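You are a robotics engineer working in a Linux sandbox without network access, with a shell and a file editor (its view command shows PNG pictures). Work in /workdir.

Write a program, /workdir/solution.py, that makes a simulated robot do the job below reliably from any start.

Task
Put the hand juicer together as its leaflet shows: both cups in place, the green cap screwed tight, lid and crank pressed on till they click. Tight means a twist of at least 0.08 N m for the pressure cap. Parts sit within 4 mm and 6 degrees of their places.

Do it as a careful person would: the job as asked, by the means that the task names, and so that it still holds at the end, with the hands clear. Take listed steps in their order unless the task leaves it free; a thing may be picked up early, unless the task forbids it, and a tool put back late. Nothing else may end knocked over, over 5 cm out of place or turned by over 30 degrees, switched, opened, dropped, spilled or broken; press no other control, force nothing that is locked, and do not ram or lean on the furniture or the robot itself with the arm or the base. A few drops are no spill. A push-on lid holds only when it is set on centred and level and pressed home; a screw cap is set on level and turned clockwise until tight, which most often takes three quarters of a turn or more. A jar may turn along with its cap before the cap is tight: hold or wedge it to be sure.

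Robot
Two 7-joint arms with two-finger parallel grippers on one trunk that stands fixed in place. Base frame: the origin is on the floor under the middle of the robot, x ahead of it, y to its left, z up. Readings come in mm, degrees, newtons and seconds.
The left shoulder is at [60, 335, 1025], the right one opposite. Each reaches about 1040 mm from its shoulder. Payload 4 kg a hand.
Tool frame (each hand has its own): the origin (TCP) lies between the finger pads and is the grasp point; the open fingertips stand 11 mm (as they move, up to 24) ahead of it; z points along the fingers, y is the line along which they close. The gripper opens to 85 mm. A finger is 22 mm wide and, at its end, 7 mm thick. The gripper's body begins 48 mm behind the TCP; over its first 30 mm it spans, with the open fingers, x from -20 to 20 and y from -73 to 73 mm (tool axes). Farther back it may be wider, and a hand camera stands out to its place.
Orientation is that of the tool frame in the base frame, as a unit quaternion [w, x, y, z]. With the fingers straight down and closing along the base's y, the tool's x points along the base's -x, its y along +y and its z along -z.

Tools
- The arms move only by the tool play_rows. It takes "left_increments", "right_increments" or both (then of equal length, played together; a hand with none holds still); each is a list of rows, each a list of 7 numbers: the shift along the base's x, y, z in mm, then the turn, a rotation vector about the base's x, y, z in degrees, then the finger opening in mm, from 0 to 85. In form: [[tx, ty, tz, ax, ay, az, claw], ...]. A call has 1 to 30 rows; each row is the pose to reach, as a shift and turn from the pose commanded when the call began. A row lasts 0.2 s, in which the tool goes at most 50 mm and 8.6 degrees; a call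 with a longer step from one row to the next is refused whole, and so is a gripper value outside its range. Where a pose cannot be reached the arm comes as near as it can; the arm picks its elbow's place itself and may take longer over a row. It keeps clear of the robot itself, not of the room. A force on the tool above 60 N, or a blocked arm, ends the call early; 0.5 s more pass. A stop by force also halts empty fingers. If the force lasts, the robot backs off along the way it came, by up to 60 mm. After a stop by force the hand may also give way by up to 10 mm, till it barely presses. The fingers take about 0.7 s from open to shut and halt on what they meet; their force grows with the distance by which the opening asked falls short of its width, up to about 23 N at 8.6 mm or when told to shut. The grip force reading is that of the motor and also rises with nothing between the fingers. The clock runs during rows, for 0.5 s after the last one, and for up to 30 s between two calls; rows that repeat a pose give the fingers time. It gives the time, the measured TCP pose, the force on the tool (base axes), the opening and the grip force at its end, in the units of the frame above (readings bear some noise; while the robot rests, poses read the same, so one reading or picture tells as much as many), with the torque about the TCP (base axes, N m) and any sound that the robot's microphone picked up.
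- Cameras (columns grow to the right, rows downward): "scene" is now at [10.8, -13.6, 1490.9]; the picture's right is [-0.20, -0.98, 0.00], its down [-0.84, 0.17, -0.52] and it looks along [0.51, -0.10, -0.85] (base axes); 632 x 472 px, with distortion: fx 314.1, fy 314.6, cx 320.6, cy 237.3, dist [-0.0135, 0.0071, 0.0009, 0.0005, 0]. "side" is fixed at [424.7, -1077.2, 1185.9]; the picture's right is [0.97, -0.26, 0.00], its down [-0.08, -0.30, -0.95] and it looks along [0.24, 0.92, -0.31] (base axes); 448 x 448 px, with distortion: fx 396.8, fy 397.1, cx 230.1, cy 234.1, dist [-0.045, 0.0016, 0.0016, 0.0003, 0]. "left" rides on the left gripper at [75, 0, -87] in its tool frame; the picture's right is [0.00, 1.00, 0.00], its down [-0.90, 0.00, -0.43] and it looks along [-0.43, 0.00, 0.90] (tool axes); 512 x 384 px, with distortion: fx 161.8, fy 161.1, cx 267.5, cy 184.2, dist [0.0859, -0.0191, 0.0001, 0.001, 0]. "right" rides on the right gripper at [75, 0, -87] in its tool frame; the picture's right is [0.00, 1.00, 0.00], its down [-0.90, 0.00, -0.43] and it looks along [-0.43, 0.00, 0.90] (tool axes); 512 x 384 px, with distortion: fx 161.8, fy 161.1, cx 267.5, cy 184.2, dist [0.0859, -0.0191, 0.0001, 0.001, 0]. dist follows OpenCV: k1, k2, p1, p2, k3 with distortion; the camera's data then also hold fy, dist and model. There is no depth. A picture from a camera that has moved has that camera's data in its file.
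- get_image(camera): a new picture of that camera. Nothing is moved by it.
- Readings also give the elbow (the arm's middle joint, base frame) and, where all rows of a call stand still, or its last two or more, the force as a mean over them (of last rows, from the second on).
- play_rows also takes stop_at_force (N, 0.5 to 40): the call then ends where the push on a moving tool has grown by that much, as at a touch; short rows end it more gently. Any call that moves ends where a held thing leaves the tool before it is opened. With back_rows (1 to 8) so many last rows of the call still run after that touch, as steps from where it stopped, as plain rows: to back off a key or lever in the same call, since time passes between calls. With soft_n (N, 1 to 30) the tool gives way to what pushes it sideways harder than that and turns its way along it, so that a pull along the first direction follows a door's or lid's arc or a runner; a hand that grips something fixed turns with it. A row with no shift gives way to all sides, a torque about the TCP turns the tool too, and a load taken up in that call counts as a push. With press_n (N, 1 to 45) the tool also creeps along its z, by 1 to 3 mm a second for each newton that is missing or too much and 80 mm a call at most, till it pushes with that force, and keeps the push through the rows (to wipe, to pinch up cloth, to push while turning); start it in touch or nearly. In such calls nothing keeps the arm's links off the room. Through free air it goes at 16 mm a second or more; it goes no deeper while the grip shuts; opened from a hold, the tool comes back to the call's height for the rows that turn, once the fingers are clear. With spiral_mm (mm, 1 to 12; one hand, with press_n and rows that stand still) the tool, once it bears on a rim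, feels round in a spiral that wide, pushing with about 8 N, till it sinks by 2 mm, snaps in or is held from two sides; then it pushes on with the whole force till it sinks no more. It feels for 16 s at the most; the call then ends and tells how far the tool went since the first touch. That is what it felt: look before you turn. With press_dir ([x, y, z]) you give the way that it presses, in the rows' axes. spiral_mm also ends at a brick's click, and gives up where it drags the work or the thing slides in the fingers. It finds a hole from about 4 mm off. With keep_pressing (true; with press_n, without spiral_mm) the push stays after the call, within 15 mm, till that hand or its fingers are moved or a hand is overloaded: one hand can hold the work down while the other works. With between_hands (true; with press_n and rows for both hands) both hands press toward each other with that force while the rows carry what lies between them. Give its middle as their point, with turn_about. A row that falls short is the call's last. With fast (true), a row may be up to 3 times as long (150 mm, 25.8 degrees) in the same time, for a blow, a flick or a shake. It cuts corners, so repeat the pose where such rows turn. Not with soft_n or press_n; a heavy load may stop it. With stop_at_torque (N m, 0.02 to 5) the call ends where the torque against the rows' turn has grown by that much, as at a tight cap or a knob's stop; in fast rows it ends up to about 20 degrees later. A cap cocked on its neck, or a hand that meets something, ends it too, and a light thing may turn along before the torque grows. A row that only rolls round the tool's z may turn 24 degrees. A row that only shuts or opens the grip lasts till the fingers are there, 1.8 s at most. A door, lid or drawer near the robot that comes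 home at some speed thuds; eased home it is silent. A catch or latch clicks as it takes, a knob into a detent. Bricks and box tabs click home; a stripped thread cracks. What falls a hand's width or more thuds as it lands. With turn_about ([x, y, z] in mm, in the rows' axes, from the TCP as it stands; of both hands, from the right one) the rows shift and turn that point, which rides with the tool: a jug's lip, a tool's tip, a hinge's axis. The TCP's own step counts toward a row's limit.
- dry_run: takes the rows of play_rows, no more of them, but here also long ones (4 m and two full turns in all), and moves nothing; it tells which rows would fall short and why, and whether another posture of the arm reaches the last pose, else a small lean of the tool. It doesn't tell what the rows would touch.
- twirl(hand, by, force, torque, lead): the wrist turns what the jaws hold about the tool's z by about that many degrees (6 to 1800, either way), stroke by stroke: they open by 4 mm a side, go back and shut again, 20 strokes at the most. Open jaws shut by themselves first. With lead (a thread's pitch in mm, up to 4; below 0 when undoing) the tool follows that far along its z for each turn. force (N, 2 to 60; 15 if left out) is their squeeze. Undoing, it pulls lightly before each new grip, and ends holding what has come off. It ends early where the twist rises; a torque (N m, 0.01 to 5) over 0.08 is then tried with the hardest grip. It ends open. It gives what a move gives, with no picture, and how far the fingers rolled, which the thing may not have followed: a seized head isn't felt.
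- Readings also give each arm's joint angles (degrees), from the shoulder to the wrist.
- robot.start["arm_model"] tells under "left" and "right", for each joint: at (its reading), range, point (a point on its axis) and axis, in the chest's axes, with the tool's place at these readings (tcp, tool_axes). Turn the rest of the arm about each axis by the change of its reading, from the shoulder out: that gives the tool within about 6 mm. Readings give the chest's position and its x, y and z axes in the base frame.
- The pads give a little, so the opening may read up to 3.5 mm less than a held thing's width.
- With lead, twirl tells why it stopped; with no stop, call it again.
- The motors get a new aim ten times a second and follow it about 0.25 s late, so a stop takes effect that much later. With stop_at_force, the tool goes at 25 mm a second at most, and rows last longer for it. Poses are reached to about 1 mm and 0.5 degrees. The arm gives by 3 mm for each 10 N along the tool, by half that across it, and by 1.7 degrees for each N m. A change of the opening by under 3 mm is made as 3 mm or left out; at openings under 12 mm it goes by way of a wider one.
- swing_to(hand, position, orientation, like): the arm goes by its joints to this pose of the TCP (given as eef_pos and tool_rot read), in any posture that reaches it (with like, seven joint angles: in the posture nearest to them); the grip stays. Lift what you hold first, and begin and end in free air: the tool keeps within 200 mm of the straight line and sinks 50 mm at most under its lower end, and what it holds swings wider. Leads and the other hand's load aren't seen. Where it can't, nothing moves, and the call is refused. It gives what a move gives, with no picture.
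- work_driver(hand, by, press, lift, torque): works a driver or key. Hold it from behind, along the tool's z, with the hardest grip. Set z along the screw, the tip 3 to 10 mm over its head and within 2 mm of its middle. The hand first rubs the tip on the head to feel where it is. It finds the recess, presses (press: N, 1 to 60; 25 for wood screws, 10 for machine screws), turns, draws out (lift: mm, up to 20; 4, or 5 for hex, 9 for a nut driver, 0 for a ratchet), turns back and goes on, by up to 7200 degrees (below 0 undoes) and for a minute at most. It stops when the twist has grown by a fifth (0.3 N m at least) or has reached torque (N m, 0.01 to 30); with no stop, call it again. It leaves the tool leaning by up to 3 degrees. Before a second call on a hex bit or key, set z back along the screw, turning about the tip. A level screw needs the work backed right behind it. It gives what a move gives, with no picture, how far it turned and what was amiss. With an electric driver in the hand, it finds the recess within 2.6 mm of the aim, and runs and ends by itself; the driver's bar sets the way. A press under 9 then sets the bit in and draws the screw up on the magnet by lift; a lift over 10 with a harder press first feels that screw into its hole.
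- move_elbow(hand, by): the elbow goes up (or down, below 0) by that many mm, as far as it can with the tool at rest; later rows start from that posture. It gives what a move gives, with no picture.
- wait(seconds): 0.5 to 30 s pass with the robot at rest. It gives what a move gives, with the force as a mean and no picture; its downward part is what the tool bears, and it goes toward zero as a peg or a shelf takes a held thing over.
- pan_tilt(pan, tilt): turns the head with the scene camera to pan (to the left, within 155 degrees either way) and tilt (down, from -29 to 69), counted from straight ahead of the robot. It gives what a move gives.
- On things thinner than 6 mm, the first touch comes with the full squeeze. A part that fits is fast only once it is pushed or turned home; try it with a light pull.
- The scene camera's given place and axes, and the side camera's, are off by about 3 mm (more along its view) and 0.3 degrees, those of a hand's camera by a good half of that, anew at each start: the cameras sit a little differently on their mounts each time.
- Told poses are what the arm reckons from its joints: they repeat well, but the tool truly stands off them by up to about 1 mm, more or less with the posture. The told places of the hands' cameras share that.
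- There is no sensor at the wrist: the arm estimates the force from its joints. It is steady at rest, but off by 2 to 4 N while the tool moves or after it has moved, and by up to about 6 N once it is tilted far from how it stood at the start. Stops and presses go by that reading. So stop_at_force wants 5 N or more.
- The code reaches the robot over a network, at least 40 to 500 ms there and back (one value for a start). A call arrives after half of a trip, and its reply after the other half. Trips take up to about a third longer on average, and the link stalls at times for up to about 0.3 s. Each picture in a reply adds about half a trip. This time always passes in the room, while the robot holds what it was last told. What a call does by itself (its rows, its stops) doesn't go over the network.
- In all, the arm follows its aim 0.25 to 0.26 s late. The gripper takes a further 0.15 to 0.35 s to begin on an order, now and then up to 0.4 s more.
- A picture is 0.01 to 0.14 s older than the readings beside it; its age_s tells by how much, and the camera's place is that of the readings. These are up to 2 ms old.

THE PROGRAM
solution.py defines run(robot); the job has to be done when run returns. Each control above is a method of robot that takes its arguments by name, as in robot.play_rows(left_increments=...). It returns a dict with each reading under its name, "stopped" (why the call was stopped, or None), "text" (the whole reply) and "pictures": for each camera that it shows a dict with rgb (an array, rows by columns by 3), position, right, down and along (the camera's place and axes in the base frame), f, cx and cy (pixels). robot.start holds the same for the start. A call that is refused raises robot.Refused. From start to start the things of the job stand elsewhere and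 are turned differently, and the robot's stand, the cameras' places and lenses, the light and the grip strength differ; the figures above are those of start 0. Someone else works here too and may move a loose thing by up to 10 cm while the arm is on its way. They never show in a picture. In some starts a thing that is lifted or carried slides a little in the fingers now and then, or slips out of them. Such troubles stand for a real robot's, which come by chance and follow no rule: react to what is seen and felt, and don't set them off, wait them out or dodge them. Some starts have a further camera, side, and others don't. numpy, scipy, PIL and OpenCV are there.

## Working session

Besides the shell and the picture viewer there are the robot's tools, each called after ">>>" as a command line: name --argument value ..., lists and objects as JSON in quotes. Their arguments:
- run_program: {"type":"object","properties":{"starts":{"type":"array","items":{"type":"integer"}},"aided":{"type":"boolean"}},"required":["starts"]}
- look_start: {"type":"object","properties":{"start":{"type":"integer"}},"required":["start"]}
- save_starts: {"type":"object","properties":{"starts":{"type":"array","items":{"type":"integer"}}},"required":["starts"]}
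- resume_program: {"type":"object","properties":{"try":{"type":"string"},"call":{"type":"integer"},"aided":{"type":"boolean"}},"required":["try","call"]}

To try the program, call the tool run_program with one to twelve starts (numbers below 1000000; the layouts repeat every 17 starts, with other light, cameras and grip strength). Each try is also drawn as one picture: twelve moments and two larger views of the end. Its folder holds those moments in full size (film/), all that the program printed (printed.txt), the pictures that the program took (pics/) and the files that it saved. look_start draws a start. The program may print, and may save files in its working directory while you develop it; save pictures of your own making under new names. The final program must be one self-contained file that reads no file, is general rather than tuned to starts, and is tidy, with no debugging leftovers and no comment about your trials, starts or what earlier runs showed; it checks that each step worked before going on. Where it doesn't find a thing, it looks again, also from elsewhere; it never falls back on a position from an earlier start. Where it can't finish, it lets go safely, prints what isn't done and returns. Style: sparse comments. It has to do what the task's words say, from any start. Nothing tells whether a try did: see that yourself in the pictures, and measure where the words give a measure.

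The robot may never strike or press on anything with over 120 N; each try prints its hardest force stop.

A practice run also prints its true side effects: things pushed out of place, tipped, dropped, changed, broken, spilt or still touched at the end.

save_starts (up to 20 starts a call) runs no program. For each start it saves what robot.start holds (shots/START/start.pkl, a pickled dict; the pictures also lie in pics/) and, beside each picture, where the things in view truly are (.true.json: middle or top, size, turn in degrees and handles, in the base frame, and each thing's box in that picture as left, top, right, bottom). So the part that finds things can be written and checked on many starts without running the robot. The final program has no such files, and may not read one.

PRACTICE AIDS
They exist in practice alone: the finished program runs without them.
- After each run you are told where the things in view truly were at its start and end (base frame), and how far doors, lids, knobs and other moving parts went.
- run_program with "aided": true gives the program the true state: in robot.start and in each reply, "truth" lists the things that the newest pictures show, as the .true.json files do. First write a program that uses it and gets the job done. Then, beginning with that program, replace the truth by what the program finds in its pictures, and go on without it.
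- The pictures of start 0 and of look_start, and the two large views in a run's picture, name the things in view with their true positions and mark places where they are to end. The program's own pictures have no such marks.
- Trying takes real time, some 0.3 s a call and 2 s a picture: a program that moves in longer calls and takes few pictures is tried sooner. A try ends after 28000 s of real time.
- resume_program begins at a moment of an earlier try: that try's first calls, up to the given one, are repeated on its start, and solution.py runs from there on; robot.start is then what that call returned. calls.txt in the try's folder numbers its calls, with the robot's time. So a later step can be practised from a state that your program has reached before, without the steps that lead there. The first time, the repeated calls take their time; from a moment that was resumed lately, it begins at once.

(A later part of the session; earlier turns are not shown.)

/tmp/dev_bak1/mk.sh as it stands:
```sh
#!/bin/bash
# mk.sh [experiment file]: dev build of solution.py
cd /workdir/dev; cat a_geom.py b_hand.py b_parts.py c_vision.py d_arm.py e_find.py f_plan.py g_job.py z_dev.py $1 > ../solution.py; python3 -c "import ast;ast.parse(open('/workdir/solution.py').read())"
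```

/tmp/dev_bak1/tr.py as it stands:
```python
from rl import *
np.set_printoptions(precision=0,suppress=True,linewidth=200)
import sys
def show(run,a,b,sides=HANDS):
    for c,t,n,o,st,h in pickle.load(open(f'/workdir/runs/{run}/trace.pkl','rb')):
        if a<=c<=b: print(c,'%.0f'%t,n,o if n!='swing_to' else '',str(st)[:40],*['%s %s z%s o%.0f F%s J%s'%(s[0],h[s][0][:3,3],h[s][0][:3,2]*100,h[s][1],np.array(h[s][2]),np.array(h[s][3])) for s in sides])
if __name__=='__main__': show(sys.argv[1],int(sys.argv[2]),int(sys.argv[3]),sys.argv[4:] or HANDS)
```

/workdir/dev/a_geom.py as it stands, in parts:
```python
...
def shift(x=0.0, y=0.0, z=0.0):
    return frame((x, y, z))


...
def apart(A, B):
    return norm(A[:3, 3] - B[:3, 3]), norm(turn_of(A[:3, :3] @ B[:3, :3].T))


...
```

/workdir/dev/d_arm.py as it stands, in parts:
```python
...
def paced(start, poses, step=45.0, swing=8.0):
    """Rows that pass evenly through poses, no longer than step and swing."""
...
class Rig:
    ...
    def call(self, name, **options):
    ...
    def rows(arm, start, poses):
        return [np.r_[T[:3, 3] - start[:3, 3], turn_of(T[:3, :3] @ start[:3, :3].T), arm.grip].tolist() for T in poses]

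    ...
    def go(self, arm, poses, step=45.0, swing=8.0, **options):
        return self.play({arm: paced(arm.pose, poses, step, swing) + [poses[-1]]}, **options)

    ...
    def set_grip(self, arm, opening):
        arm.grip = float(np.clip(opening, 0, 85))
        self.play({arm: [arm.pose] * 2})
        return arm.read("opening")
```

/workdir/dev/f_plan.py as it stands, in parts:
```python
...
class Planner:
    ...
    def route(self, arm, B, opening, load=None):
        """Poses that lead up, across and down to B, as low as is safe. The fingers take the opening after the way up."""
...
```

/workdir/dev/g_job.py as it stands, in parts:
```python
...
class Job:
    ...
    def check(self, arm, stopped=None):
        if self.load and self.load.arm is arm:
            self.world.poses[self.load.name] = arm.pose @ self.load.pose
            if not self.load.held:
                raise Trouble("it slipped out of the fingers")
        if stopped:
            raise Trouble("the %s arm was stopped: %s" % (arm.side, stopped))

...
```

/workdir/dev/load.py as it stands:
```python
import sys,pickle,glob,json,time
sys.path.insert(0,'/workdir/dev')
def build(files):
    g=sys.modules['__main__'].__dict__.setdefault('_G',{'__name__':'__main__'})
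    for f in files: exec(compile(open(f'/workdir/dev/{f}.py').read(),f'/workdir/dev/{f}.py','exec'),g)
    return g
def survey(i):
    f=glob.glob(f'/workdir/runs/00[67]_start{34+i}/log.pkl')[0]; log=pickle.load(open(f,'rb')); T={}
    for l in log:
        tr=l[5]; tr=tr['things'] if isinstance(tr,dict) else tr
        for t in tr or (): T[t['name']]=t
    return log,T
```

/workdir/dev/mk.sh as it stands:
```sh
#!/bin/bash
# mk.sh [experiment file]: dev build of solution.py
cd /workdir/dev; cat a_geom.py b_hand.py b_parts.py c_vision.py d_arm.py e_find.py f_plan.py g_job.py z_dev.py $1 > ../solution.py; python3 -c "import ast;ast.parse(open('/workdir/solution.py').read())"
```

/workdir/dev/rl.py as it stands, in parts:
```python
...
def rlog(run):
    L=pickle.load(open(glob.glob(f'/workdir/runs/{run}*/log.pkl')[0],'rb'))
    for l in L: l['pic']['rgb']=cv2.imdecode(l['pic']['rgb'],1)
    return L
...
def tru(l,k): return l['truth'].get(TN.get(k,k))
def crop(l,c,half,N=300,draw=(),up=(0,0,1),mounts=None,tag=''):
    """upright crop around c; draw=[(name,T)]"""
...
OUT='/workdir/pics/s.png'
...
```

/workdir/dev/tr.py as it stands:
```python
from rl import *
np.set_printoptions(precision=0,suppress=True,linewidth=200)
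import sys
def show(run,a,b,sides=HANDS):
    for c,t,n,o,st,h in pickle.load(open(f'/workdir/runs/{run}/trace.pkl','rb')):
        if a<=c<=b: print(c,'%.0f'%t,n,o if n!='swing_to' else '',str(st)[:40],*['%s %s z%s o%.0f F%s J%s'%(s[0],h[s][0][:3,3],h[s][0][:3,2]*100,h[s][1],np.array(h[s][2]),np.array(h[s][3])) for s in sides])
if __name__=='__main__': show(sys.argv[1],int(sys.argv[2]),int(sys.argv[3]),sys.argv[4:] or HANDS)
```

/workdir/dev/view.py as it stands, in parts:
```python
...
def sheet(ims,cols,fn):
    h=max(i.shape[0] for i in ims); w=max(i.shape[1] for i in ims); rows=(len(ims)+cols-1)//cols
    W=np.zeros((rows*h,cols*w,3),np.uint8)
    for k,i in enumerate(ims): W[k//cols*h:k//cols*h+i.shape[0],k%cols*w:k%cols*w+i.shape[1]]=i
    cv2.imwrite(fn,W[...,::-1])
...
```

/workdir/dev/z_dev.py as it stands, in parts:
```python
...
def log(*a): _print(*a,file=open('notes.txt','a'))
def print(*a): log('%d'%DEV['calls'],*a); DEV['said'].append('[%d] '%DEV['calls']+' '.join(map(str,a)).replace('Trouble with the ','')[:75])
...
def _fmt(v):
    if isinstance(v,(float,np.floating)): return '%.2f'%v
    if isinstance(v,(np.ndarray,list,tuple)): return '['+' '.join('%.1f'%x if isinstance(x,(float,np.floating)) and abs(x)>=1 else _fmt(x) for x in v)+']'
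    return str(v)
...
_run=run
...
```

```bash
cd /workdir/dev; for r in 033_start120:70:76 033_start122:190:199; do IFS=: read a b c <<< $r; python3 tr.py $a $b $c | cut -c1-260; done; grep -n "slipped" ../runs/0[23]*/notes.txt; grep -B3 -A8 "slipped" ../runs/031_start105/notes.txt ../runs/031_start117/notes.txt | cut -c1-200
```

```text
70 134 play_rows {'stop_at_force': 7} None l [ 440.  480. 1030.] z[  -0.   -0. -100.] o85 F[-0.  1.  0.] J[-58.  23. -53.  91.  18.  76.   3.] r [ 767. -344.  807.] z[ 12.  -7. -99.] o79 F[-0. -2. -0.] J[-10.  66. -31.  46.  36.  68. -45.]
71 136 play_rows {} None l [ 440.  480. 1030.] z[  -0.   -0. -100.] o85 F[-0.  1.  0.] J[-58.  23. -53.  91.  18.  76.   3.] r [ 767. -344.  808.] z[ 12.  -7. -99.] o57 F[-0. -2. -1.] J[-10.  66. -31.  46.  36.  68. -45.]
72 138 play_rows {} None l [ 440.  480. 1030.] z[  -0.   -0. -100.] o85 F[-0.  1.  0.] J[-58.  23. -53.  91.  18.  76.   3.] r [ 768. -344.  832.] z[ 12.  -7. -99.] o57 F[ 2. -1. -2.] J[ -9.  64. -31.  44.  35.  71. -45.]
75 141 play_rows {} stopped in row 10 (right hand): the held l [ 440.  480. 1030.] z[  -0.   -0. -100.] o85 F[0. 1. 0.] J[-58.  23. -53.  91.  18.  76.   3.] r [ 688. -231.  907.] z[ 10.   5. -99.] o0 F[ 1. -2.  3.] J[-12.  55. -48.  60.  38.  73.   0.]
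191 318 play_rows {} None l [504. 288. 792.] z[-47. -78. -41.] o51 F[-0. -1. -0.] J[-37.  83. -46.  61.  -2.  92. 128.] r [ 440. -480. 1030.] z[   0.   -0. -100.] o85 F[-2.  0.  3.] J[-58.  22. -52.  91.  18.  76.   4.]
192 321 play_rows {'stop_at_force': 7} None l [485. 256. 774.] z[-47. -79. -40.] o51 F[-1. -2.  0.] J[-37.  83. -46.  68.  -2.  85. 128.] r [ 440. -480. 1030.] z[   0.   -0. -100.] o85 F[-2.  0.  3.] J[-58.  22. -52.  91.  18.  76.   4.]
193 323 play_rows {} None l [484. 256. 774.] z[-47. -79. -40.] o29 F[-1. -2.  0.] J[-37.  83. -46.  68.  -2.  85. 128.] r [ 440. -480. 1030.] z[   0.   -0. -100.] o85 F[-2.  0.  3.] J[-58.  22. -52.  91.  18.  76.   4.]
194 324 play_rows {} None l [485. 256. 800.] z[-47. -78. -40.] o29 F[-1. -2. -1.] J[-37.  80. -46.  69.  -3.  86. 126.] r [ 440. -480. 1030.] z[   0.   -0. -100.] o85 F[-2.  0.  3.] J[-58.  22. -52.  91.  18.  76.   4.]
196 327 move_elbow {'hand': 'left', 'by': 200} None l [485. 256. 800.] z[-47. -78. -40.] o29 F[-1. -1.  1.] J[-20.  70.  -6.  70. -34.  94. 151.] r [ 440. -480. 1030.] z[   0.   -0. -100.] o85 F[-2.  0.  4.] J[-58.  22. -52.  91.  18.  76.   4.]
198 329 play_rows {} stopped in row 4 (left hand): the held t l [485. 251. 924.] z[-47. -77. -44.] o0 F[ 0. -3. -1.] J[-19.  56.  -6.  73. -36. 101. 142.] r [ 440. -480. 1030.] z[   0.   -0. -100.] o85 F[-0.  0.  2.] J[-58.  22. -52.  91.  18.  76.   4.]
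../runs/025_start77/notes.txt:124:388 Trouble with the crank: it slipped out of the fingers.
../runs/025_start77/notes.txt:133:410 Trouble with the crank: it slipped out of the fingers.
../runs/025_start80/notes.txt:116:324 Trouble with the lid: it slipped out of the fingers.
../runs/027_start79/notes.txt:25:56 it slipped out of the fingers
../runs/029_start89/notes.txt:108:297 Trouble with the strainer: it slipped out of the fingers.
../runs/029_start89/notes.txt:148:399 Trouble with the lid: it slipped out of the fingers.
../runs/029_start89/notes.txt:158:422 Trouble with the lid: it slipped out of the fingers.
../runs/029_start89/notes.txt:191:505 Trouble with the crank: it slipped out of the fingers.
../runs/031_start105/notes.txt:65:164 Trouble with the bowl: it slipped out of the fingers.
../runs/031_start117/notes.txt:148:425 Trouble with the lid: it slipped out of the fingers.
../runs/033_start120/notes.txt:32:75 Trouble with the juice cup: it slipped out of the fingers.
../runs/033_start122/notes.txt:75:198 Trouble with the cap: it slipped out of the fingers.
../runs/031_start105/notes.txt-161 253s in hand bowl: support=[0.63 962.1] moved=[-1.0 -0.29 -0.25 0.09 0.53 0.01] err[0.8 0.8 -0.0] tilt 1:0 yaw -0.5
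../runs/031_start105/notes.txt-   [162] move_elbow left
../runs/031_start105/notes.txt-   [164] stopped: stopped in row 6 (left hand): the held thing left the tool; the commanded pose is now the measured one
../runs/031_start105/notes.txt:164 Trouble with the bowl: it slipped out of the fingers.
../runs/031_start105/notes.txt-177 269s wide bowl: score=0.62 at=[496.7 275.9 752.3] 
../runs/031_start105/notes.txt-183 277s located bowl: score=0.61 by=0.30 err[-0.1 -0.5 0.2] tilt 0:0 yaw 0.0
../runs/031_start105/notes.txt-183 277s plan bowl: arm=left kind=[0 0 0] cost=0.10 final=True opening=32 goal=[495.3 -13.4 832.2] err[-0.1 -0.5 0.2] tilt 0:0 yaw 0.0
../runs/031_start105/notes.txt-188 285s pregrasp bowl: score=0.61 err[-0.1 -0.5 0.2] tilt 0:0 yaw 0.0
../runs/031_start105/notes.txt-191 290s gripped bowl: width=9.90 expected=10 err[0.1 0.5 0.4] tilt 0:0 yaw 0.2
../runs/031_start105/notes.txt-193 292s in hand bowl: support=[0.66 939.9] moved=[-0.55 -0.50 -0.09 0.14 0.88 0.08] err[1.0 0.6 -0.0] tilt 1:0 yaw 0.1
../runs/031_start105/notes.txt-201 300s track stand: share=0.33 length=1366.00 err[1.3 -0.4 -0.8] tilt 0:0 yaw -0.1
../runs/031_start105/notes.txt-201 300s in hand bowl: support=[0.54 1591.9] moved=[0.84 -0.39 -0.33 0.06 -0.38 0.02] err[0.1 -0.3 0.4] tilt 1:1 yaw 0.3
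--
../runs/031_start117/notes.txt-423 692s in hand lid: support=[0.75 472.7] moved=[1.0 0.68 0.01 -0.49 0.01 -0.74] err[0.1 1.1 -1.2] tilt 0:0 yaw 1.1
../runs/031_start117/notes.txt-   [425] stopped: stopped in row 12 (right hand): the held thing left the tool; the commanded pose is now the measured one
../runs/031_start117/notes.txt-   [425] heard: thud
../runs/031_start117/notes.txt:425 Trouble with the lid: it slipped out of the fingers.
../runs/031_start117/notes.txt-438 708s wide lid: score=0.59 at=[505.8 -244.6 751.4] 
../runs/031_start117/notes.txt-444 717s located lid: score=0.49 by=2.03 err[0.5 -0.6 -0.4] tilt 0:0 yaw -2.7
../runs/031_start117/notes.txt-444 717s plan lid: arm=right kind=[0 0 0] cost=1.60 final=True opening=54.50 goal=[546.6 11.0 901.2] err[0.5 -0.6 -0.4] tilt 0:0 yaw -2.7
../runs/031_start117/notes.txt-448 723s pregrasp lid: score=0.53 err[0.5 -0.6 -0.4] tilt 0:0 yaw -2.7
../runs/031_start117/notes.txt-451 729s gripped lid: width=32.80 expected=32.50 err[1.3 -0.5 -0.6] tilt 0:0 yaw -2.1
../runs/031_start117/notes.txt-453 730s in hand lid: support=[0.71 506.5] moved=[0.38 0.60 1.1 -0.15 -0.32 -2.8] err[-1.1 -0.4 -1.2] tilt 1:1 yaw 1.0
../runs/031_start117/notes.txt-460 740s track stand: share=0.56 length=1277.17 err[-0.8 -0.3 -1.2] tilt 0:0 yaw 0.5
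../runs/031_start117/notes.txt-460 740s in hand lid: support=[0.61 934.2] moved=[0.45 -0.84 -0.04 -0.59 -0.04 2.0] err[0.3 0.6 -0.6] tilt 1:1 yaw -0.9
```

```bash
cd /workdir/dev; cat > x9.py <<'E'

def experiment(robot):
    rng=np.random.default_rng(int(np.asarray(robot.start['pictures']['scene']['rgb'],np.int64).sum())%100003)
    P=dict(auger=.8,pusher=.6,strainer=.5,seal=.5,crank=.35,bowl=.3,lid=.35,cap=.3); P['pulp cup']=P['juice cup']=.25
    todo={n for n,p in P.items() if rng.random()<p}; log('will drop',todo)
    travel=Job.travel
    def dropping(self,arm,T,opening=85.0):
        if self.load and self.load.arm is arm and self.load.name in todo:
            name=self.load.name; todo.discard(name)
            up,across,down=self.route(arm,T,opening); rows=paced(arm.pose,up+across)
            way=np.cumsum([apart(a,b)[0] for a,b in zip([arm.pose]+rows,rows)])
            k=min(int(np.searchsorted(way,rng.uniform(40,220))),len(rows)-1,24)
            part=[rows[min(i,len(rows)-1)] for i in range(k+5)]
            R=self.rig.rows(arm,arm.pose,part)
            for r in R[max(k-1,0):]: r[6]=min(self.load.width+25,85)
            self.rig.call('play_rows',**{arm.side+'_increments':R})
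            self.rig.go(arm,[shift(z=25)@arm.pose]); self.rig.set_grip(arm,0)
            log('DROPPED',name,'at',_fmt((part[min(k+2,len(part)-1)]@self.load.pose)[:3,3]))
            self.check(arm)
        return travel(self,arm,T,opening)
    Job.travel=dropping
    _run(robot)
E
./mk.sh x9.py
```

```text
(no output)
```

>>> run_program --starts '[121,126,128,129,135,141,142,148]' --aided true

```text
start 121: the program ran to its end; ended at 1244 s after 764 calls; force stops 0; side effects: none; picture: runs/034_start121/film.png
truly, at the start (base frame, mm): juicer stand middle [617.0, -75.0, 804.0], turned -91.0 degrees; juice cup middle [570.0, -409.0, 784.0], turned -82.0 degrees; juicer bowl middle [517.0, 289.0, 792.0], turned -94.0 degrees; seal ring middle [470.0, 104.0, 756.0], turned -142.0 degrees; auger middle [431.0, -403.0, 823.0], turned 48.0 degrees; strainer middle [686.0, -297.0, 788.0], turned -91.0 degrees; pulp cup middle [474.0, -110.0, 784.0], turned -90.0 degrees; pusher middle [738.0, -117.0, 773.0], turned 102.0 degrees; juicer lid middle [702.0, -438.0, 779.0], turned -96.0 degrees; crank middle [632.0, 111.0, 765.0], turned 48.0 degrees; pressure cap middle [755.0, 171.0, 761.0], turned -122.0 degrees; juicer board middle [597.0, -75.0, 748.0], turned -91.0 degrees
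truly, at the end (base frame, mm): juicer stand middle [617.0, -75.0, 804.0], turned -91.0 degrees; juice cup middle [614.0, -193.0, 790.0], turned -122.0 degrees; juicer bowl middle [626.0, -75.0, 872.0], turned -91.0 degrees; seal ring middle [617.0, -74.0, 841.0], turned -146.0 degrees; auger middle [616.0, -75.0, 921.0], turned -143.0 degrees; strainer middle [616.0, -75.0, 882.0], turned -113.0 degrees; pulp cup middle [620.0, 43.0, 790.0], turned 14.0 degrees; pusher middle [652.0, -75.0, 947.0], turned 174.0 degrees; juicer lid middle [616.0, -74.0, 927.0], turned -91.0 degrees; crank middle [583.0, -74.0, 995.0], turned -92.0 degrees; pressure cap middle [619.0, 30.0, 865.0], turned 164.0 degrees; kitchen cloth middle [637.0, -711.0, 763.0], its own corners [[606.0, -807.0, 746.0], [679.0, -779.0, 741.0], [649.0, -631.0, 741.0], [530.0, -682.0, 741.0]], 24% lying open
done 10; [72] juice cup: it slipped out of the fingers. [134] bowl: it slipped out of the fingers. [165] bowl: it is no longer where it was. [390] strainer: it slipped out of the fingers. [421] strainer: it slipped out of the fingers. [511] auger: it slipped out of the fingers.

start 126: the program ran to its end; ended at 1562 s after 778 calls; force stops 0; side effects: ju auger on the floor; picture: runs/034_start126/film.png
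truly, at the start (base frame, mm): juicer stand middle [569.0, -112.0, 804.0], turned -88.0 degrees; juice cup middle [407.0, -256.0, 784.0], turned -63.0 degrees; juicer bowl middle [552.0, 279.0, 792.0], turned -62.0 degrees; seal ring middle [388.0, -24.0, 756.0], turned 69.0 degrees; auger middle [401.0, -424.0, 823.0], turned 137.0 degrees; strainer middle [702.0, -376.0, 788.0], turned -113.0 degrees; pulp cup middle [421.0, 83.0, 784.0], turned -88.0 degrees; pusher middle [463.0, -507.0, 773.0], turned 160.0 degrees; juicer lid middle [553.0, -381.0, 779.0], turned -2.0 degrees; crank middle [362.0, 67.0, 757.0], turned -170.0 degrees; pressure cap middle [709.0, -132.0, 761.0], turned 116.0 degrees; juicer board middle [549.0, -113.0, 748.0], turned -88.0 degrees; juicer leaflet middle [910.0, -401.0, 873.0], turned -88.0 degrees
truly, at the end (base frame, mm): juicer stand middle [569.0, -112.0, 804.0], turned -88.0 degrees; juice cup middle [574.0, -230.0, 790.0], turned -76.0 degrees; juicer bowl middle [578.0, -111.0, 872.0], turned -88.0 degrees; seal ring middle [569.0, -111.0, 841.0], turned 4.0 degrees; auger middle [-288.0, -641.0, 29.0], turned 127.0 degrees; strainer middle [569.0, -112.0, 882.0], turned 175.0 degrees; pulp cup middle [564.0, 6.0, 790.0], turned 4.0 degrees; pusher middle [616.0, -590.0, 761.0], turned 81.0 degrees; juicer lid middle [553.0, -381.0, 779.0], turned -2.0 degrees; crank middle [361.0, 67.0, 757.0], turned -170.0 degrees; pressure cap middle [565.0, -8.0, 865.0], turned 99.0 degrees
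done 6; [113] bowl: it slipped out of the fingers. [145] bowl: it slipped out of the fingers. [325] seal: it slipped out of the fingers. [388] strainer: it slipped out of the fingers. [419] strainer: it slipped out of the fingers. [485] auger: it slipped out of the fingers.

start 128: the program ran to its end; ended at 1198 s after 664 calls; force stops 0; side effects: none; picture: runs/034_start128/film.png
truly, at the start (base frame, mm): juicer stand middle [588.0, -52.0, 804.0], turned -90.0 degrees; juice cup middle [485.0, -260.0, 784.0], turned 165.0 degrees; juicer bowl middle [590.0, 324.0, 792.0], turned -89.0 degrees; seal ring middle [447.0, 94.0, 756.0], turned -26.0 degrees; auger middle [504.0, -386.0, 823.0], turned 139.0 degrees; strainer middle [664.0, -272.0, 788.0], turned -90.0 degrees; pulp cup middle [428.0, 230.0, 784.0], turned 58.0 degrees; pusher middle [747.0, -182.0, 761.0], turned 111.0 degrees; juicer lid middle [662.0, -416.0, 779.0], turned 143.0 degrees; crank middle [448.0, -46.0, 773.0], turned 0.0 degrees; pressure cap middle [479.0, 315.0, 761.0], turned 62.0 degrees; juicer board middle [568.0, -52.0, 748.0], turned -90.0 degrees
truly, at the end (base frame, mm): juicer stand middle [588.0, -52.0, 804.0], turned -90.0 degrees; juice cup middle [588.0, -170.0, 790.0], turned 151.0 degrees; juicer bowl middle [598.0, -52.0, 872.0], turned -89.0 degrees; seal ring middle [588.0, -53.0, 841.0], turned 58.0 degrees; auger middle [588.0, -53.0, 921.0], turned -61.0 degrees; strainer middle [588.0, -53.0, 882.0], turned -8.0 degrees; pulp cup middle [587.0, 65.0, 790.0], turned 133.0 degrees; pusher middle [623.0, -53.0, 949.0], turned 116.0 degrees; juicer lid middle [588.0, -53.0, 928.0], turned -89.0 degrees; crank middle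 [555.0, -52.0, 995.0], turned -91.0 degrees; pressure cap middle [586.0, 51.0, 865.0], turned 90.0 degrees; kitchen cloth middle [637.0, -761.0, 763.0], its own corners [[606.0, -857.0, 746.0], [679.0, -829.0, 741.0], [649.0, -681.0, 741.0], [530.0, -732.0, 741.0]], 24% lying open
done 10; [107] bowl: it slipped out of the fingers. [286] seal: the fingers missed it. [350] strainer: it slipped out of the fingers. [444] auger: it slipped out of the fingers. [585] crank: it slipped out of the fingers.

start 129: the program ran to its end; ended at 1263 s after 754 calls; force stops 0; side effects: none; picture: runs/034_start129/film.png
truly, at the start (base frame, mm): juicer stand middle [564.0, -19.0, 804.0], turned -90.0 degrees; juice cup middle [425.0, -219.0, 784.0], turned -90.0 degrees; juicer bowl middle [579.0, 373.0, 792.0], turned 78.0 degrees; seal ring middle [366.0, 103.0, 752.0], turned -108.0 degrees; auger middle [417.0, -391.0, 823.0], turned -36.0 degrees; strainer middle [707.0, -289.0, 788.0], turned -7.0 degrees; pulp cup middle [389.0, 190.0, 784.0], turned 114.0 degrees; pusher middle [540.0, -215.0, 773.0], turned -81.0 degrees; juicer lid middle [591.0, -440.0, 777.0], turned -90.0 degrees; crank middle [358.0, -13.0, 758.0], turned -165.0 degrees; pressure cap middle [686.0, 42.0, 761.0], turned 110.0 degrees; juicer board middle [544.0, -19.0, 748.0], turned -90.0 degrees
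truly, at the end (base frame, mm): juicer stand middle [564.0, -19.0, 804.0], turned -90.0 degrees; juice cup middle [565.0, -137.0, 790.0], turned 17.0 degrees; juicer bowl middle [573.0, -19.0, 872.0], turned -89.0 degrees; seal ring middle [563.0, -19.0, 841.0], turned -19.0 degrees; auger middle [563.0, -19.0, 921.0], turned 27.0 degrees; strainer middle [562.0, -19.0, 882.0], turned 84.0 degrees; pulp cup middle [563.0, 99.0, 790.0], turned -149.0 degrees; pusher middle [598.0, -20.0, 947.0], turned -53.0 degrees; juicer lid middle [563.0, -19.0, 927.0], turned -91.0 degrees; crank middle [530.0, -19.0, 995.0], turned -91.0 degrees; pressure cap middle [562.0, 85.0, 865.0], turned 21.0 degrees; kitchen cloth middle [587.0, -761.0, 763.0], its own corners [[556.0, -857.0, 746.0], [629.0, -829.0, 741.0], [599.0, -681.0, 741.0], [480.0, -732.0, 741.0]], 24% lying open
done 10; [42] pulp cup: it slipped out of the fingers. [106] juice cup: it slipped out of the fingers. [200] bowl: it slipped out of the fingers. [397] seal: it slipped out of the fingers. [501] auger: it slipped out of the fingers. [690] crank: it slipped out of the fingers.

start 135: the program ran to its end; ended at 475 s after 223 calls; force stops 0; side effects: none; picture: runs/034_start135/film.png
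truly, at the start (base frame, mm): juicer stand middle [611.0, 114.0, 804.0], turned -89.0 degrees; juice cup middle [462.0, -47.0, 784.0], turned 61.0 degrees; juicer bowl middle [549.0, 505.0, 792.0], turned -139.0 degrees; seal ring middle [463.0, 180.0, 756.0], turned 65.0 degrees; auger middle [552.0, -104.0, 823.0], turned 15.0 degrees; strainer middle [738.0, -139.0, 788.0], turned -132.0 degrees; pulp cup middle [440.0, 312.0, 784.0], turned -16.0 degrees; pusher middle [470.0, -251.0, 773.0], turned 36.0 degrees; juicer lid middle [615.0, -318.0, 776.0], turned -175.0 degrees; crank middle [549.0, 309.0, 765.0], turned -142.0 degrees; pressure cap middle [733.0, 314.0, 761.0], turned 154.0 degrees; juicer board middle [591.0, 113.0, 748.0], turned -89.0 degrees
truly, at the end (base frame, mm): juicer stand middle [611.0, 114.0, 804.0], turned -89.0 degrees; juice cup middle [545.0, 27.0, 785.0], turned -137.0 degrees; juicer bowl middle [549.0, 505.0, 792.0], turned -139.0 degrees; seal ring middle [463.0, 180.0, 756.0], turned 65.0 degrees; auger middle [552.0, -104.0, 823.0], turned 15.0 degrees; strainer middle [738.0, -139.0, 788.0], turned -132.0 degrees; pulp cup middle [609.0, 232.0, 790.0], turned 45.0 degrees; pusher middle [470.0, -251.0, 773.0], turned 36.0 degrees; juicer lid middle [615.0, -318.0, 776.0], turned -175.0 degrees; crank middle [549.0, 309.0, 765.0], turned -142.0 degrees; pressure cap middle [733.0, 314.0, 761.0], turned 154.0 degrees; kitchen cloth middle [637.0, -661.0, 763.0], its own corners [[606.0, -757.0, 746.0], [679.0, -729.0, 741.0], [649.0, -581.0, 741.0], [530.0, -632.0, 741.0]], 24% lying open
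done 1; [76] juice cup: it slipped out of the fingers. [106] juice cup: there is no way to take it. [118] juice cup: there is no way to take it. [124] juice cup: there is no way to take it. [136] juice cup: there is no way to take it. [148] juice cup: there is no way to take it.

start 141: the program ran to its end; ended at 1460 s after 745 calls; force stops 0; side effects: none; picture: runs/034_start141/film.png
truly, at the start (base frame, mm): juicer stand middle [644.0, -48.0, 804.0], turned -90.0 degrees; juice cup middle [610.0, -263.0, 784.0], turned -141.0 degrees; juicer bowl middle [639.0, 285.0, 792.0], turned 6.0 degrees; seal ring middle [474.0, 68.0, 756.0], turned 147.0 degrees; auger middle [500.0, -297.0, 823.0], turned -70.0 degrees; strainer middle [757.0, -287.0, 788.0], turned 6.0 degrees; pulp cup middle [503.0, 151.0, 784.0], turned -90.0 degrees; pusher middle [501.0, -198.0, 773.0], turned -94.0 degrees; juicer lid middle [627.0, -386.0, 779.0], turned -90.0 degrees; crank middle [499.0, -47.0, 765.0], turned 131.0 degrees; pressure cap middle [631.0, 168.0, 761.0], turned 122.0 degrees; juicer board middle [624.0, -48.0, 748.0], turned -90.0 degrees
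truly, at the end (base frame, mm): juicer stand middle [644.0, -48.0, 804.0], turned -90.0 degrees; juice cup middle [645.0, -166.0, 790.0], turned -140.0 degrees; juicer bowl middle [654.0, -48.0, 872.0], turned -90.0 degrees; seal ring middle [644.0, -48.0, 841.0], turned 161.0 degrees; auger middle [644.0, -48.0, 921.0], turned -174.0 degrees; strainer middle [643.0, -48.0, 882.0], turned 21.0 degrees; pulp cup middle [642.0, 71.0, 790.0], turned 7.0 degrees; pusher middle [679.0, -47.0, 947.0], turned 172.0 degrees; juicer lid middle [644.0, -48.0, 927.0], turned -88.0 degrees; crank middle [612.0, -50.0, 995.0], turned -86.0 degrees; pressure cap middle [645.0, 56.0, 865.0], turned 134.0 degrees
done 10; [42] pulp cup: it slipped out of the fingers. [308] seal: it slipped out of the fingers. [425] auger: it slipped out of the fingers. [535] pusher: it slipped out of the fingers.

start 142: the program ran to its end; ended at 1061 s after 613 calls; force stops 0; side effects: none; picture: runs/034_start142/film.png
truly, at the start (base frame, mm): juicer stand middle [514.0, 95.0, 804.0], turned -88.0 degrees; juice cup middle [472.0, -116.0, 784.0], turned 4.0 degrees; juicer bowl middle [451.0, 479.0, 792.0], turned 57.0 degrees; seal ring middle [320.0, 208.0, 754.0], turned -156.0 degrees; auger middle [344.0, -25.0, 823.0], turned 147.0 degrees; strainer middle [659.0, -141.0, 788.0], turned -77.0 degrees; pulp cup middle [649.0, 330.0, 784.0], turned -73.0 degrees; pusher middle [376.0, -271.0, 773.0], turned -78.0 degrees; juicer lid middle [487.0, -310.0, 779.0], turned -83.0 degrees; crank middle [356.0, 272.0, 765.0], turned 41.0 degrees; pressure cap middle [531.0, 282.0, 761.0], turned -10.0 degrees; juicer board middle [495.0, 95.0, 748.0], turned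 -88.0 degrees
truly, at the end (base frame, mm): juicer stand middle [514.0, 95.0, 804.0], turned -88.0 degrees; juice cup middle [519.0, -23.0, 790.0], turned 163.0 degrees; juicer bowl middle [524.0, 96.0, 872.0], turned -89.0 degrees; seal ring middle [514.0, 96.0, 841.0], turned -133.0 degrees; auger middle [513.0, 96.0, 921.0], turned -69.0 degrees; strainer middle [513.0, 95.0, 882.0], turned -11.0 degrees; pulp cup middle [509.0, 213.0, 790.0], turned -55.0 degrees; pusher middle [549.0, 96.0, 947.0], turned 129.0 degrees; juicer lid middle [514.0, 96.0, 927.0], turned -89.0 degrees; crank middle [480.0, 96.0, 995.0], turned -90.0 degrees; pressure cap middle [511.0, 200.0, 865.0], turned -53.0 degrees; kitchen cloth middle [537.0, -661.0, 763.0], its own corners [[506.0, -757.0, 746.0], [579.0, -729.0, 741.0], [549.0, -581.0, 741.0], [430.0, -632.0, 741.0]], 24% lying open
done 10; [251] seal: the right arm cannot get there. [271] seal: it slipped out of the fingers. [370] auger: it slipped out of the fingers. [481] pusher: it slipped out of the fingers. [548] crank: it slipped out of the fingers.

start 148: the program ran to its end; ended at 1375 s after 782 calls; force stops 0; side effects: none; picture: runs/034_start148/film.png
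truly, at the start (base frame, mm): juicer stand middle [681.0, -8.0, 804.0], turned -90.0 degrees; juice cup middle [519.0, -185.0, 784.0], turned -67.0 degrees; juicer bowl middle [690.0, 390.0, 792.0], turned -72.0 degrees; seal ring middle [498.0, 126.0, 756.0], turned -3.0 degrees; auger middle [510.0, -300.0, 823.0], turned -148.0 degrees; strainer middle [670.0, -229.0, 788.0], turned 81.0 degrees; pulp cup middle [540.0, 191.0, 784.0], turned -90.0 degrees; pusher middle [668.0, 196.0, 773.0], turned -76.0 degrees; juicer lid middle [692.0, -387.0, 779.0], turned -43.0 degrees; crank middle [479.0, -76.0, 759.0], turned -161.0 degrees; pressure cap middle [803.0, -38.0, 761.0], turned -14.0 degrees; juicer board middle [661.0, -8.0, 748.0], turned -90.0 degrees
truly, at the end (base frame, mm): juicer stand middle [681.0, -8.0, 804.0], turned -90.0 degrees; juice cup middle [682.0, -126.0, 790.0], turned -84.0 degrees; juicer bowl middle [692.0, -8.0, 872.0], turned -89.0 degrees; seal ring middle [681.0, -7.0, 841.0], turned 110.0 degrees; auger middle [682.0, -7.0, 921.0], turned 169.0 degrees; strainer middle [681.0, -8.0, 882.0], turned 132.0 degrees; pulp cup middle [680.0, 110.0, 790.0], turned -88.0 degrees; pusher middle [717.0, -7.0, 947.0], turned 90.0 degrees; juicer lid middle [682.0, -8.0, 927.0], turned -88.0 degrees; crank middle [649.0, -8.0, 995.0], turned -89.0 degrees; pressure cap middle [681.0, 96.0, 865.0], turned -162.0 degrees; kitchen cloth middle [688.0, -711.0, 763.0], its own corners [[656.0, -807.0, 746.0], [730.0, -779.0, 741.0], [699.0, -630.0, 741.0], [580.0, -682.0, 741.0]], 24% lying open
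done 10; [69] pulp cup: it slipped out of the fingers. [161] juice cup: it slipped out of the fingers. [225] bowl: it slipped out of the fingers. [527] lid: it slipped out of the fingers. [601] pusher: it slipped out of the fingers. [668] crank: it slipped out of the fingers.
```

```bash
cd /workdir/dev; for r in 121 126 135; do echo == $r; grep -E "DROP|Trouble|wide|plan |set down|NOT S|thud|gripped|The |Stopped" ../runs/034_start$r/notes.txt | cut -c1-170 | sed -n '1,75p' | grep -vE "(pulp cup|cap|lid|pusher|crank):"; done
```

```text
== 121
60 106s plan juice cup: arm=right kind=[0 0 0] cost=0.00 final=True opening=78.50 goal=[613.8 -193.5 758.2] err[-0.3 -0.5 0.1] tilt 0:0
67 116s gripped juice cup: width=56.90 expected=56.50 err[-0.2 -0.5 0.1] tilt 0:0
   [70] heard: thud
DROPPED juice cup at [613.8 -193.5 849.9]
72 Trouble with the juice cup: it slipped out of the fingers.
85 134s wide juice cup: score=0.65 at=[600.2 -284.1 752.1] 
91 142s plan juice cup: arm=right kind=[0 0 0] cost=0.00 final=True opening=78.50 goal=[613.8 -193.5 758.2] err[-0.3 0.0 0.3] tilt 0:0
98 152s gripped juice cup: width=56.50 expected=56.50 err[-0.3 -0.0 0.3] tilt 0:0
122 185s plan bowl: arm=left kind=[0 8 0] cost=1.38 final=True opening=32 goal=[616.5 -74.8 832.3] err[-0.6 -0.3 0.5] tilt 0:0 yaw -0.4
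130 208s gripped bowl: width=10.10 expected=10 err[-0.6 -0.2 0.5] tilt 0:0 yaw -0.6
134 Trouble with the bowl: it slipped out of the fingers.
147 223s wide bowl: score=0.39 at=[507.2 289.6 752.6] 
160 285s plan bowl: arm=left kind=[0 8 0] cost=1.38 final=True opening=32 goal=[616.5 -74.8 832.3] err[-0.2 -0.3 0.6] tilt 0:0 yaw -0.1
165 Trouble with the bowl: it is no longer where it was.
178 333s plan bowl: arm=left kind=[0 8 0] cost=1.61 final=True opening=32 goal=[616.5 -74.8 832.3] err[-0.1 -0.3 0.5] tilt 0:0 yaw -0.2
186 354s gripped bowl: width=9.70 expected=10 err[-0.5 -0.4 0.5] tilt 0:0 yaw -0.3
339 604s wide seal: score=0.32 at=[470.1 104.4 752.1] err[0.1 0.7 0.5] tilt 0:0
345 617s plan seal: arm=right kind=[0 0 0] cost=0.45 final=True opening=61 goal=[616.1 -74.3 870.3] err[-0.5 0.0 0.4] tilt 0:0
353 632s gripped seal: width=37.10 expected=39 err[-0.4 -1.0 0.4] tilt 0:0
378 663s plan strainer: arm=right kind=[0 0 180] cost=1.17 final=True opening=26.50 goal=[616.8 -74.6 846.5] err[0.5 -0.1 0.2] tilt 0:0
385 675s gripped strainer: width=5.00 expected=4.50 err[-0.4 0.0 0.3] tilt 0:0
DROPPED strainer at [686.6 -296.5 951.5]
390 Trouble with the strainer: it slipped out of the fingers.
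404 692s wide strainer: score=0.73 at=[690.5 -278.6 752.1] 
410 701s plan strainer: arm=right kind=[0 0 180] cost=1.17 final=True opening=26.50 goal=[616.8 -74.6 846.5] err[0.3 -0.9 0.0] tilt 0:0
417 714s gripped strainer: width=5.00 expected=4.50 err[0.3 -0.7 0.1] tilt 0:0
   [421] heard: thud
421 Trouble with the strainer: it slipped out of the fingers.
435 729s wide strainer: score=0.47 at=[759.6 -169.0 769.3] 
441 763s plan strainer: arm=right kind=[2 62 180] cost=7.93 final=False opening=26.50 goal=[590.9 -326.0 752.0] err[0.5 -0.0 -0.1] tilt 68:69
449 776s gripped strainer: width=4.00 expected=4.50 err[0.5 1.9 -1.2] tilt 68:67
458 789s set down strainer: left=0.76 err[-0.0 0.1 0.1] tilt 0:1
467 801s plan strainer: arm=right kind=[0 0 180] cost=1.17 final=True opening=26.50 goal=[616.8 -74.6 846.5] err[0.7 -0.7 0.6] tilt 0:0
474 812s gripped strainer: width=5.00 expected=4.50 err[0.5 0.5 0.6] tilt 0:0
498 845s plan auger: arm=right kind=[0 0 0] cost=0.60 final=True opening=35.80 goal=[616.4 -75.1 850.6] err[-0.6 0.0 -0.0] tilt 0:0
506 857s gripped auger: width=13.70 expected=13.80 err[-0.5 0.1 -0.1] tilt 0:0
   [509] heard: thud
DROPPED auger at [439.1 -389.5 953.3]
511 Trouble with the auger: it slipped out of the fingers.
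524 876s wide auger: score=0.55 at=[433.0 -405.5 751.9] 
531 884s plan auger: arm=right kind=[0 0 0] cost=0.60 final=True opening=35.80 goal=[616.4 -75.1 850.6] err[0.1 -0.8 -0.4] tilt 2:0
539 897s gripped auger: width=14.00 expected=13.80 err[0.2 -0.6 -0.3] tilt 2:0
DROPPED crank at [469.3 217.1 810.8]
== 126
69 143s plan juice cup: arm=right kind=[0 0 0] cost=0.46 final=True opening=78.50 goal=[573.2 -230.4 757.6] err[-0.9 -0.7 -0.5] tilt 0:0
76 154s gripped juice cup: width=56.40 expected=56.50 err[-0.9 -0.6 -0.8] tilt 0:0
100 190s plan bowl: arm=left kind=[0 8 0] cost=1.64 final=True opening=32 goal=[568.6 -111.9 831.6] err[-0.8 -0.7 -0.0] tilt 0:0 yaw 0.3
108 205s gripped bowl: width=10.00 expected=10 err[0.3 -0.6 -0.1] tilt 0:0 yaw 0.2
DROPPED bowl at [551.3 149.7 839.1]
113 Trouble with the bowl: it slipped out of the fingers.
127 230s wide bowl: score=0.54 at=[544.3 273.1 752.0] 
133 241s plan bowl: arm=left kind=[0 8 0] cost=1.64 final=True opening=32 goal=[568.6 -111.9 831.6] err[0.1 -0.8 -0.2] tilt 0:0 yaw -0.1
141 256s gripped bowl: width=10.00 expected=10 err[0.2 -0.7 -0.2] tilt 0:0 yaw -0.2
145 Trouble with the bowl: it slipped out of the fingers.
158 275s wide bowl: score=0.57 at=[546.5 224.6 752.0] 
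164 286s plan bowl: arm=left kind=[0 8 0] cost=1.64 final=True opening=32 goal=[568.6 -111.9 831.6] err[0.3 -0.4 -0.3] tilt 0:0 yaw -0.4
172 301s gripped bowl: width=10.00 expected=10 err[-0.6 -1.3 -0.3] tilt 0:0 yaw -0.5
313 572s plan seal: arm=right kind=[0 0 0] cost=0.05 final=True opening=61 goal=[567.8 -112.5 869.7] err[0.3 -0.7 0.2] tilt 0:0
320 584s gripped seal: width=37.20 expected=39 err[0.2 -0.6 -0.9] tilt 0:0
   [323] heard: thud
DROPPED seal at [431.0 -47.9 947.5]
325 Trouble with the seal: it slipped out of the fingers.
339 607s wide seal: score=0.68 at=[389.4 -24.4 751.8] 
346 616s plan seal: arm=right kind=[0 0 0] cost=0.04 final=True opening=61 goal=[567.8 -112.5 869.7] err[0.4 0.0 0.3] tilt 0:0
353 629s gripped seal: width=37.60 expected=39 err[0.2 -0.2 0.1] tilt 0:0
380 677s plan strainer: arm=right kind=[0 0 180] cost=1.17 final=True opening=26.50 goal=[567.7 -112.4 845.7] err[0.1 0.1 -0.6] tilt 0:0
387 689s gripped strainer: width=5.20 expected=4.50 err[0.1 -1.1 -0.6] tilt 0:0
388 Trouble with the strainer: it slipped out of the fingers.
401 705s wide strainer: score=0.58 at=[702.1 -368.3 751.2] 
407 712s plan strainer: arm=right kind=[0 0 180] cost=1.17 final=True opening=26.50 goal=[567.7 -112.4 845.7] err[0.2 -0.3 -0.5] tilt 0:0
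414 725s gripped strainer: width=5.20 expected=4.50 err[0.1 -0.4 -0.6] tilt 0:0
   [417] heard: thud
DROPPED strainer at [673.7 -323.2 951.2]
419 Trouble with the strainer: it slipped out of the fingers.
433 752s wide strainer: score=0.61 at=[704.2 -346.6 751.4] 
439 790s plan strainer: arm=right kind=[0 0 180] cost=1.17 final=True opening=26.50 goal=[567.7 -112.4 845.7] err[-0.5 -0.8 -0.2] tilt 0:0
446 803s gripped strainer: width=5.20 expected=4.50 err[-0.2 -0.6 -0.5] tilt 0:0
472 850s plan auger: arm=right kind=[0 0 0] cost=0.00 final=True opening=35.80 goal=[568.5 -111.9 849.8] err[0.1 -0.6 -1.1] tilt 2:0
480 864s gripped auger: width=13.60 expected=13.80 err[0.1 -0.5 -1.1] tilt 2:0
   [483] heard: thud
   [484] heard: thud, thud
   [485] heard: thud
DROPPED auger at [414.3 -397.4 945.4]
485 Trouble with the auger: it slipped out of the fingers.
498 886s wide auger: score=0.17 at=[452.9 -605.9 757.6] 
522 953s wide auger: score=0.12 at=[793.5 -155.0 765.4] err[1024.4 345.9 734.3] tilt 93:81
554 1036s wide auger: score=0.22 at=[828.4 -664.9 754.2] err[1083.8 415.0 737.5] tilt 89:81
585 1115s wide auger: score=0.24 at=[744.7 -578.0 745.6] err[1108.0 44.9 740.4] tilt 78:81
591 Trouble with the auger: it is not to be found.
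609 1170s wide auger: score=0.19 at=[888.6 -620.3 753.4] err[1097.8 42.3 735.9] tilt 74:81
640 1243s wide auger: score=0.20 at=[826.3 -669.0 759.6] err[1176.2 -50.2 728.5] tilt 87:81
673 1318s wide auger: score=0.25 at=[757.4 -581.7 752.5] err[1108.6 42.3 738.6] tilt 84:81
679 Trouble with the auger: it is not to be found.
697 1374s wide auger: score=0.17 at=[943.7 -619.4 753.9] err[1111.3 37.6 738.5] tilt 78:81
728 1445s wide auger: score=0.19 at=[731.2 -574.7 754.0] err[1221.4 -48.0 734.4] tilt 82:81
765 1522s wide auger: score=0.23 at=[828.4 -664.8 754.1] err[1218.6 -48.3 735.2] tilt 83:81
777 Trouble with the auger: it is not to be found.
777 Stopped: the auger could not be put in place. Not done: auger, lid, pusher, crank.
== 135
64 135s plan juice cup: arm=right kind=[0 0 0] cost=0.00 final=True opening=78.50 goal=[612.5 -3.9 757.8] err[-0.5 -0.2 -0.5] tilt 0:0
71 146s gripped juice cup: width=56.10 expected=56.50 err[-0.6 -0.1 -0.6] tilt 0:0
   [74] heard: thud
DROPPED juice cup at [612.5 -3.9 850.2]
76 Trouble with the juice cup: it slipped out of the fingers.
92 174s wide juice cup: score=0.36 at=[571.6 9.8 782.1] 
106 Trouble with the juice cup: there is no way to take it.
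118 Trouble with the juice cup: there is no way to take it.
124 Trouble with the juice cup: there is no way to take it.
136 Trouble with the juice cup: there is no way to take it.
148 Trouble with the juice cup: there is no way to take it.
173 346s wide juice cup: score=0.30 at=[571.4 9.7 782.1] err[-0.5 0.8 -1.8] tilt 87:88
179 Trouble with the juice cup: there is no way to take it.
185 Trouble with the juice cup: there is no way to take it.
191 Trouble with the juice cup: there is no way to take it.
203 Trouble with the juice cup: there is no way to take it.
215 Trouble with the juice cup: there is no way to take it.
221 Trouble with the juice cup: there is no way to take it.
221 Stopped: the juice cup could not be put in place. Not done: juice cup, bowl, cap, seal, strainer, auger, lid, pusher, crank.
```

```bash
cd /workdir/dev; cat > t.py <<'E'
from rl import *
L=rlog('034_start135')
ls=[l for l in L if 93<=l['call']<=135]
ims=[crop(l,(550,25,785),110,330,[('juice cup',l['poses']['juice cup'])]) for l in ls[:6]]
print(tru(ls[3],'juice cup'))
sheet(ims,3,OUT)
E
python3 t.py; sed -n '/^9[0-9] \|^10[0-9] /p' ../runs/034_start135/notes.txt | cut -c1-200; cat why.py
```

```text
{'name': 'juice cup', 'centre': [545.0, 27.0, 785.0], 'size': [57.0, 57.0, 64.0], 'yaw': -137.0, 'tilt': 88, 'foot_top_z': [750.0, 819.0], 'call': 106}
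92 174s wide juice cup: score=0.36 at=[571.6 9.8 782.1] 
100 210s located juice cup: score=0.29 by=0.90 err[0.2 0.2 -1.2] tilt 87:88
106 222s located juice cup: score=0.35 by=0.82 err[-0.4 0.6 -1.4] tilt 87:88
106 Trouble with the juice cup: there is no way to take it.
from tplan import *
import collections
np.set_printoptions(precision=1,suppress=True,linewidth=200)
def why(p,P,top=8):
    rows=[]
    for c,arm,g in p.taking(P):
        T,width=p.at_part(P,g),g.hold.width
        touch,own=apply(inv(T)@P,g.point),apply(P,SHAPES[p.name].cloud); closed=hand_gaps(T,width,own,5)
        way=[T,backed(T,22),backed(T,45)]+[arm.raised(backed(T,45),T[2,3]+z) for z in(75,120)]; o=min(width+12,85)
        m=dict(depth=tip_of(width)-touch[2]-2,side=7-abs(touch[0]),pad=closed[:2].min()+2.5,links=closed[2:].min()-.3,own=min(hand_gaps(Q,o,own,5).min() for Q in way[:3])-2,floor=p.hand_over_floor(T,o)-.8,strain=9 if arm.strain(way[2])<np.inf else -1)
        if min(m.values())<-4: continue
        m.update({'w%d'%k:hand_gaps(Q,o,p.cloud,12).min()-2.5 for k,Q in enumerate(way)})
        rows.append((min(m.values()),c,arm.side,g.kind,{k:round(float(v),1) for k,v in m.items() if v<.3},T[:3,2]))
    for r in sorted(rows,key=lambda r:-r[0])[:top]: print('%.1f c%.1f'%r[:2],*r[2:])
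```

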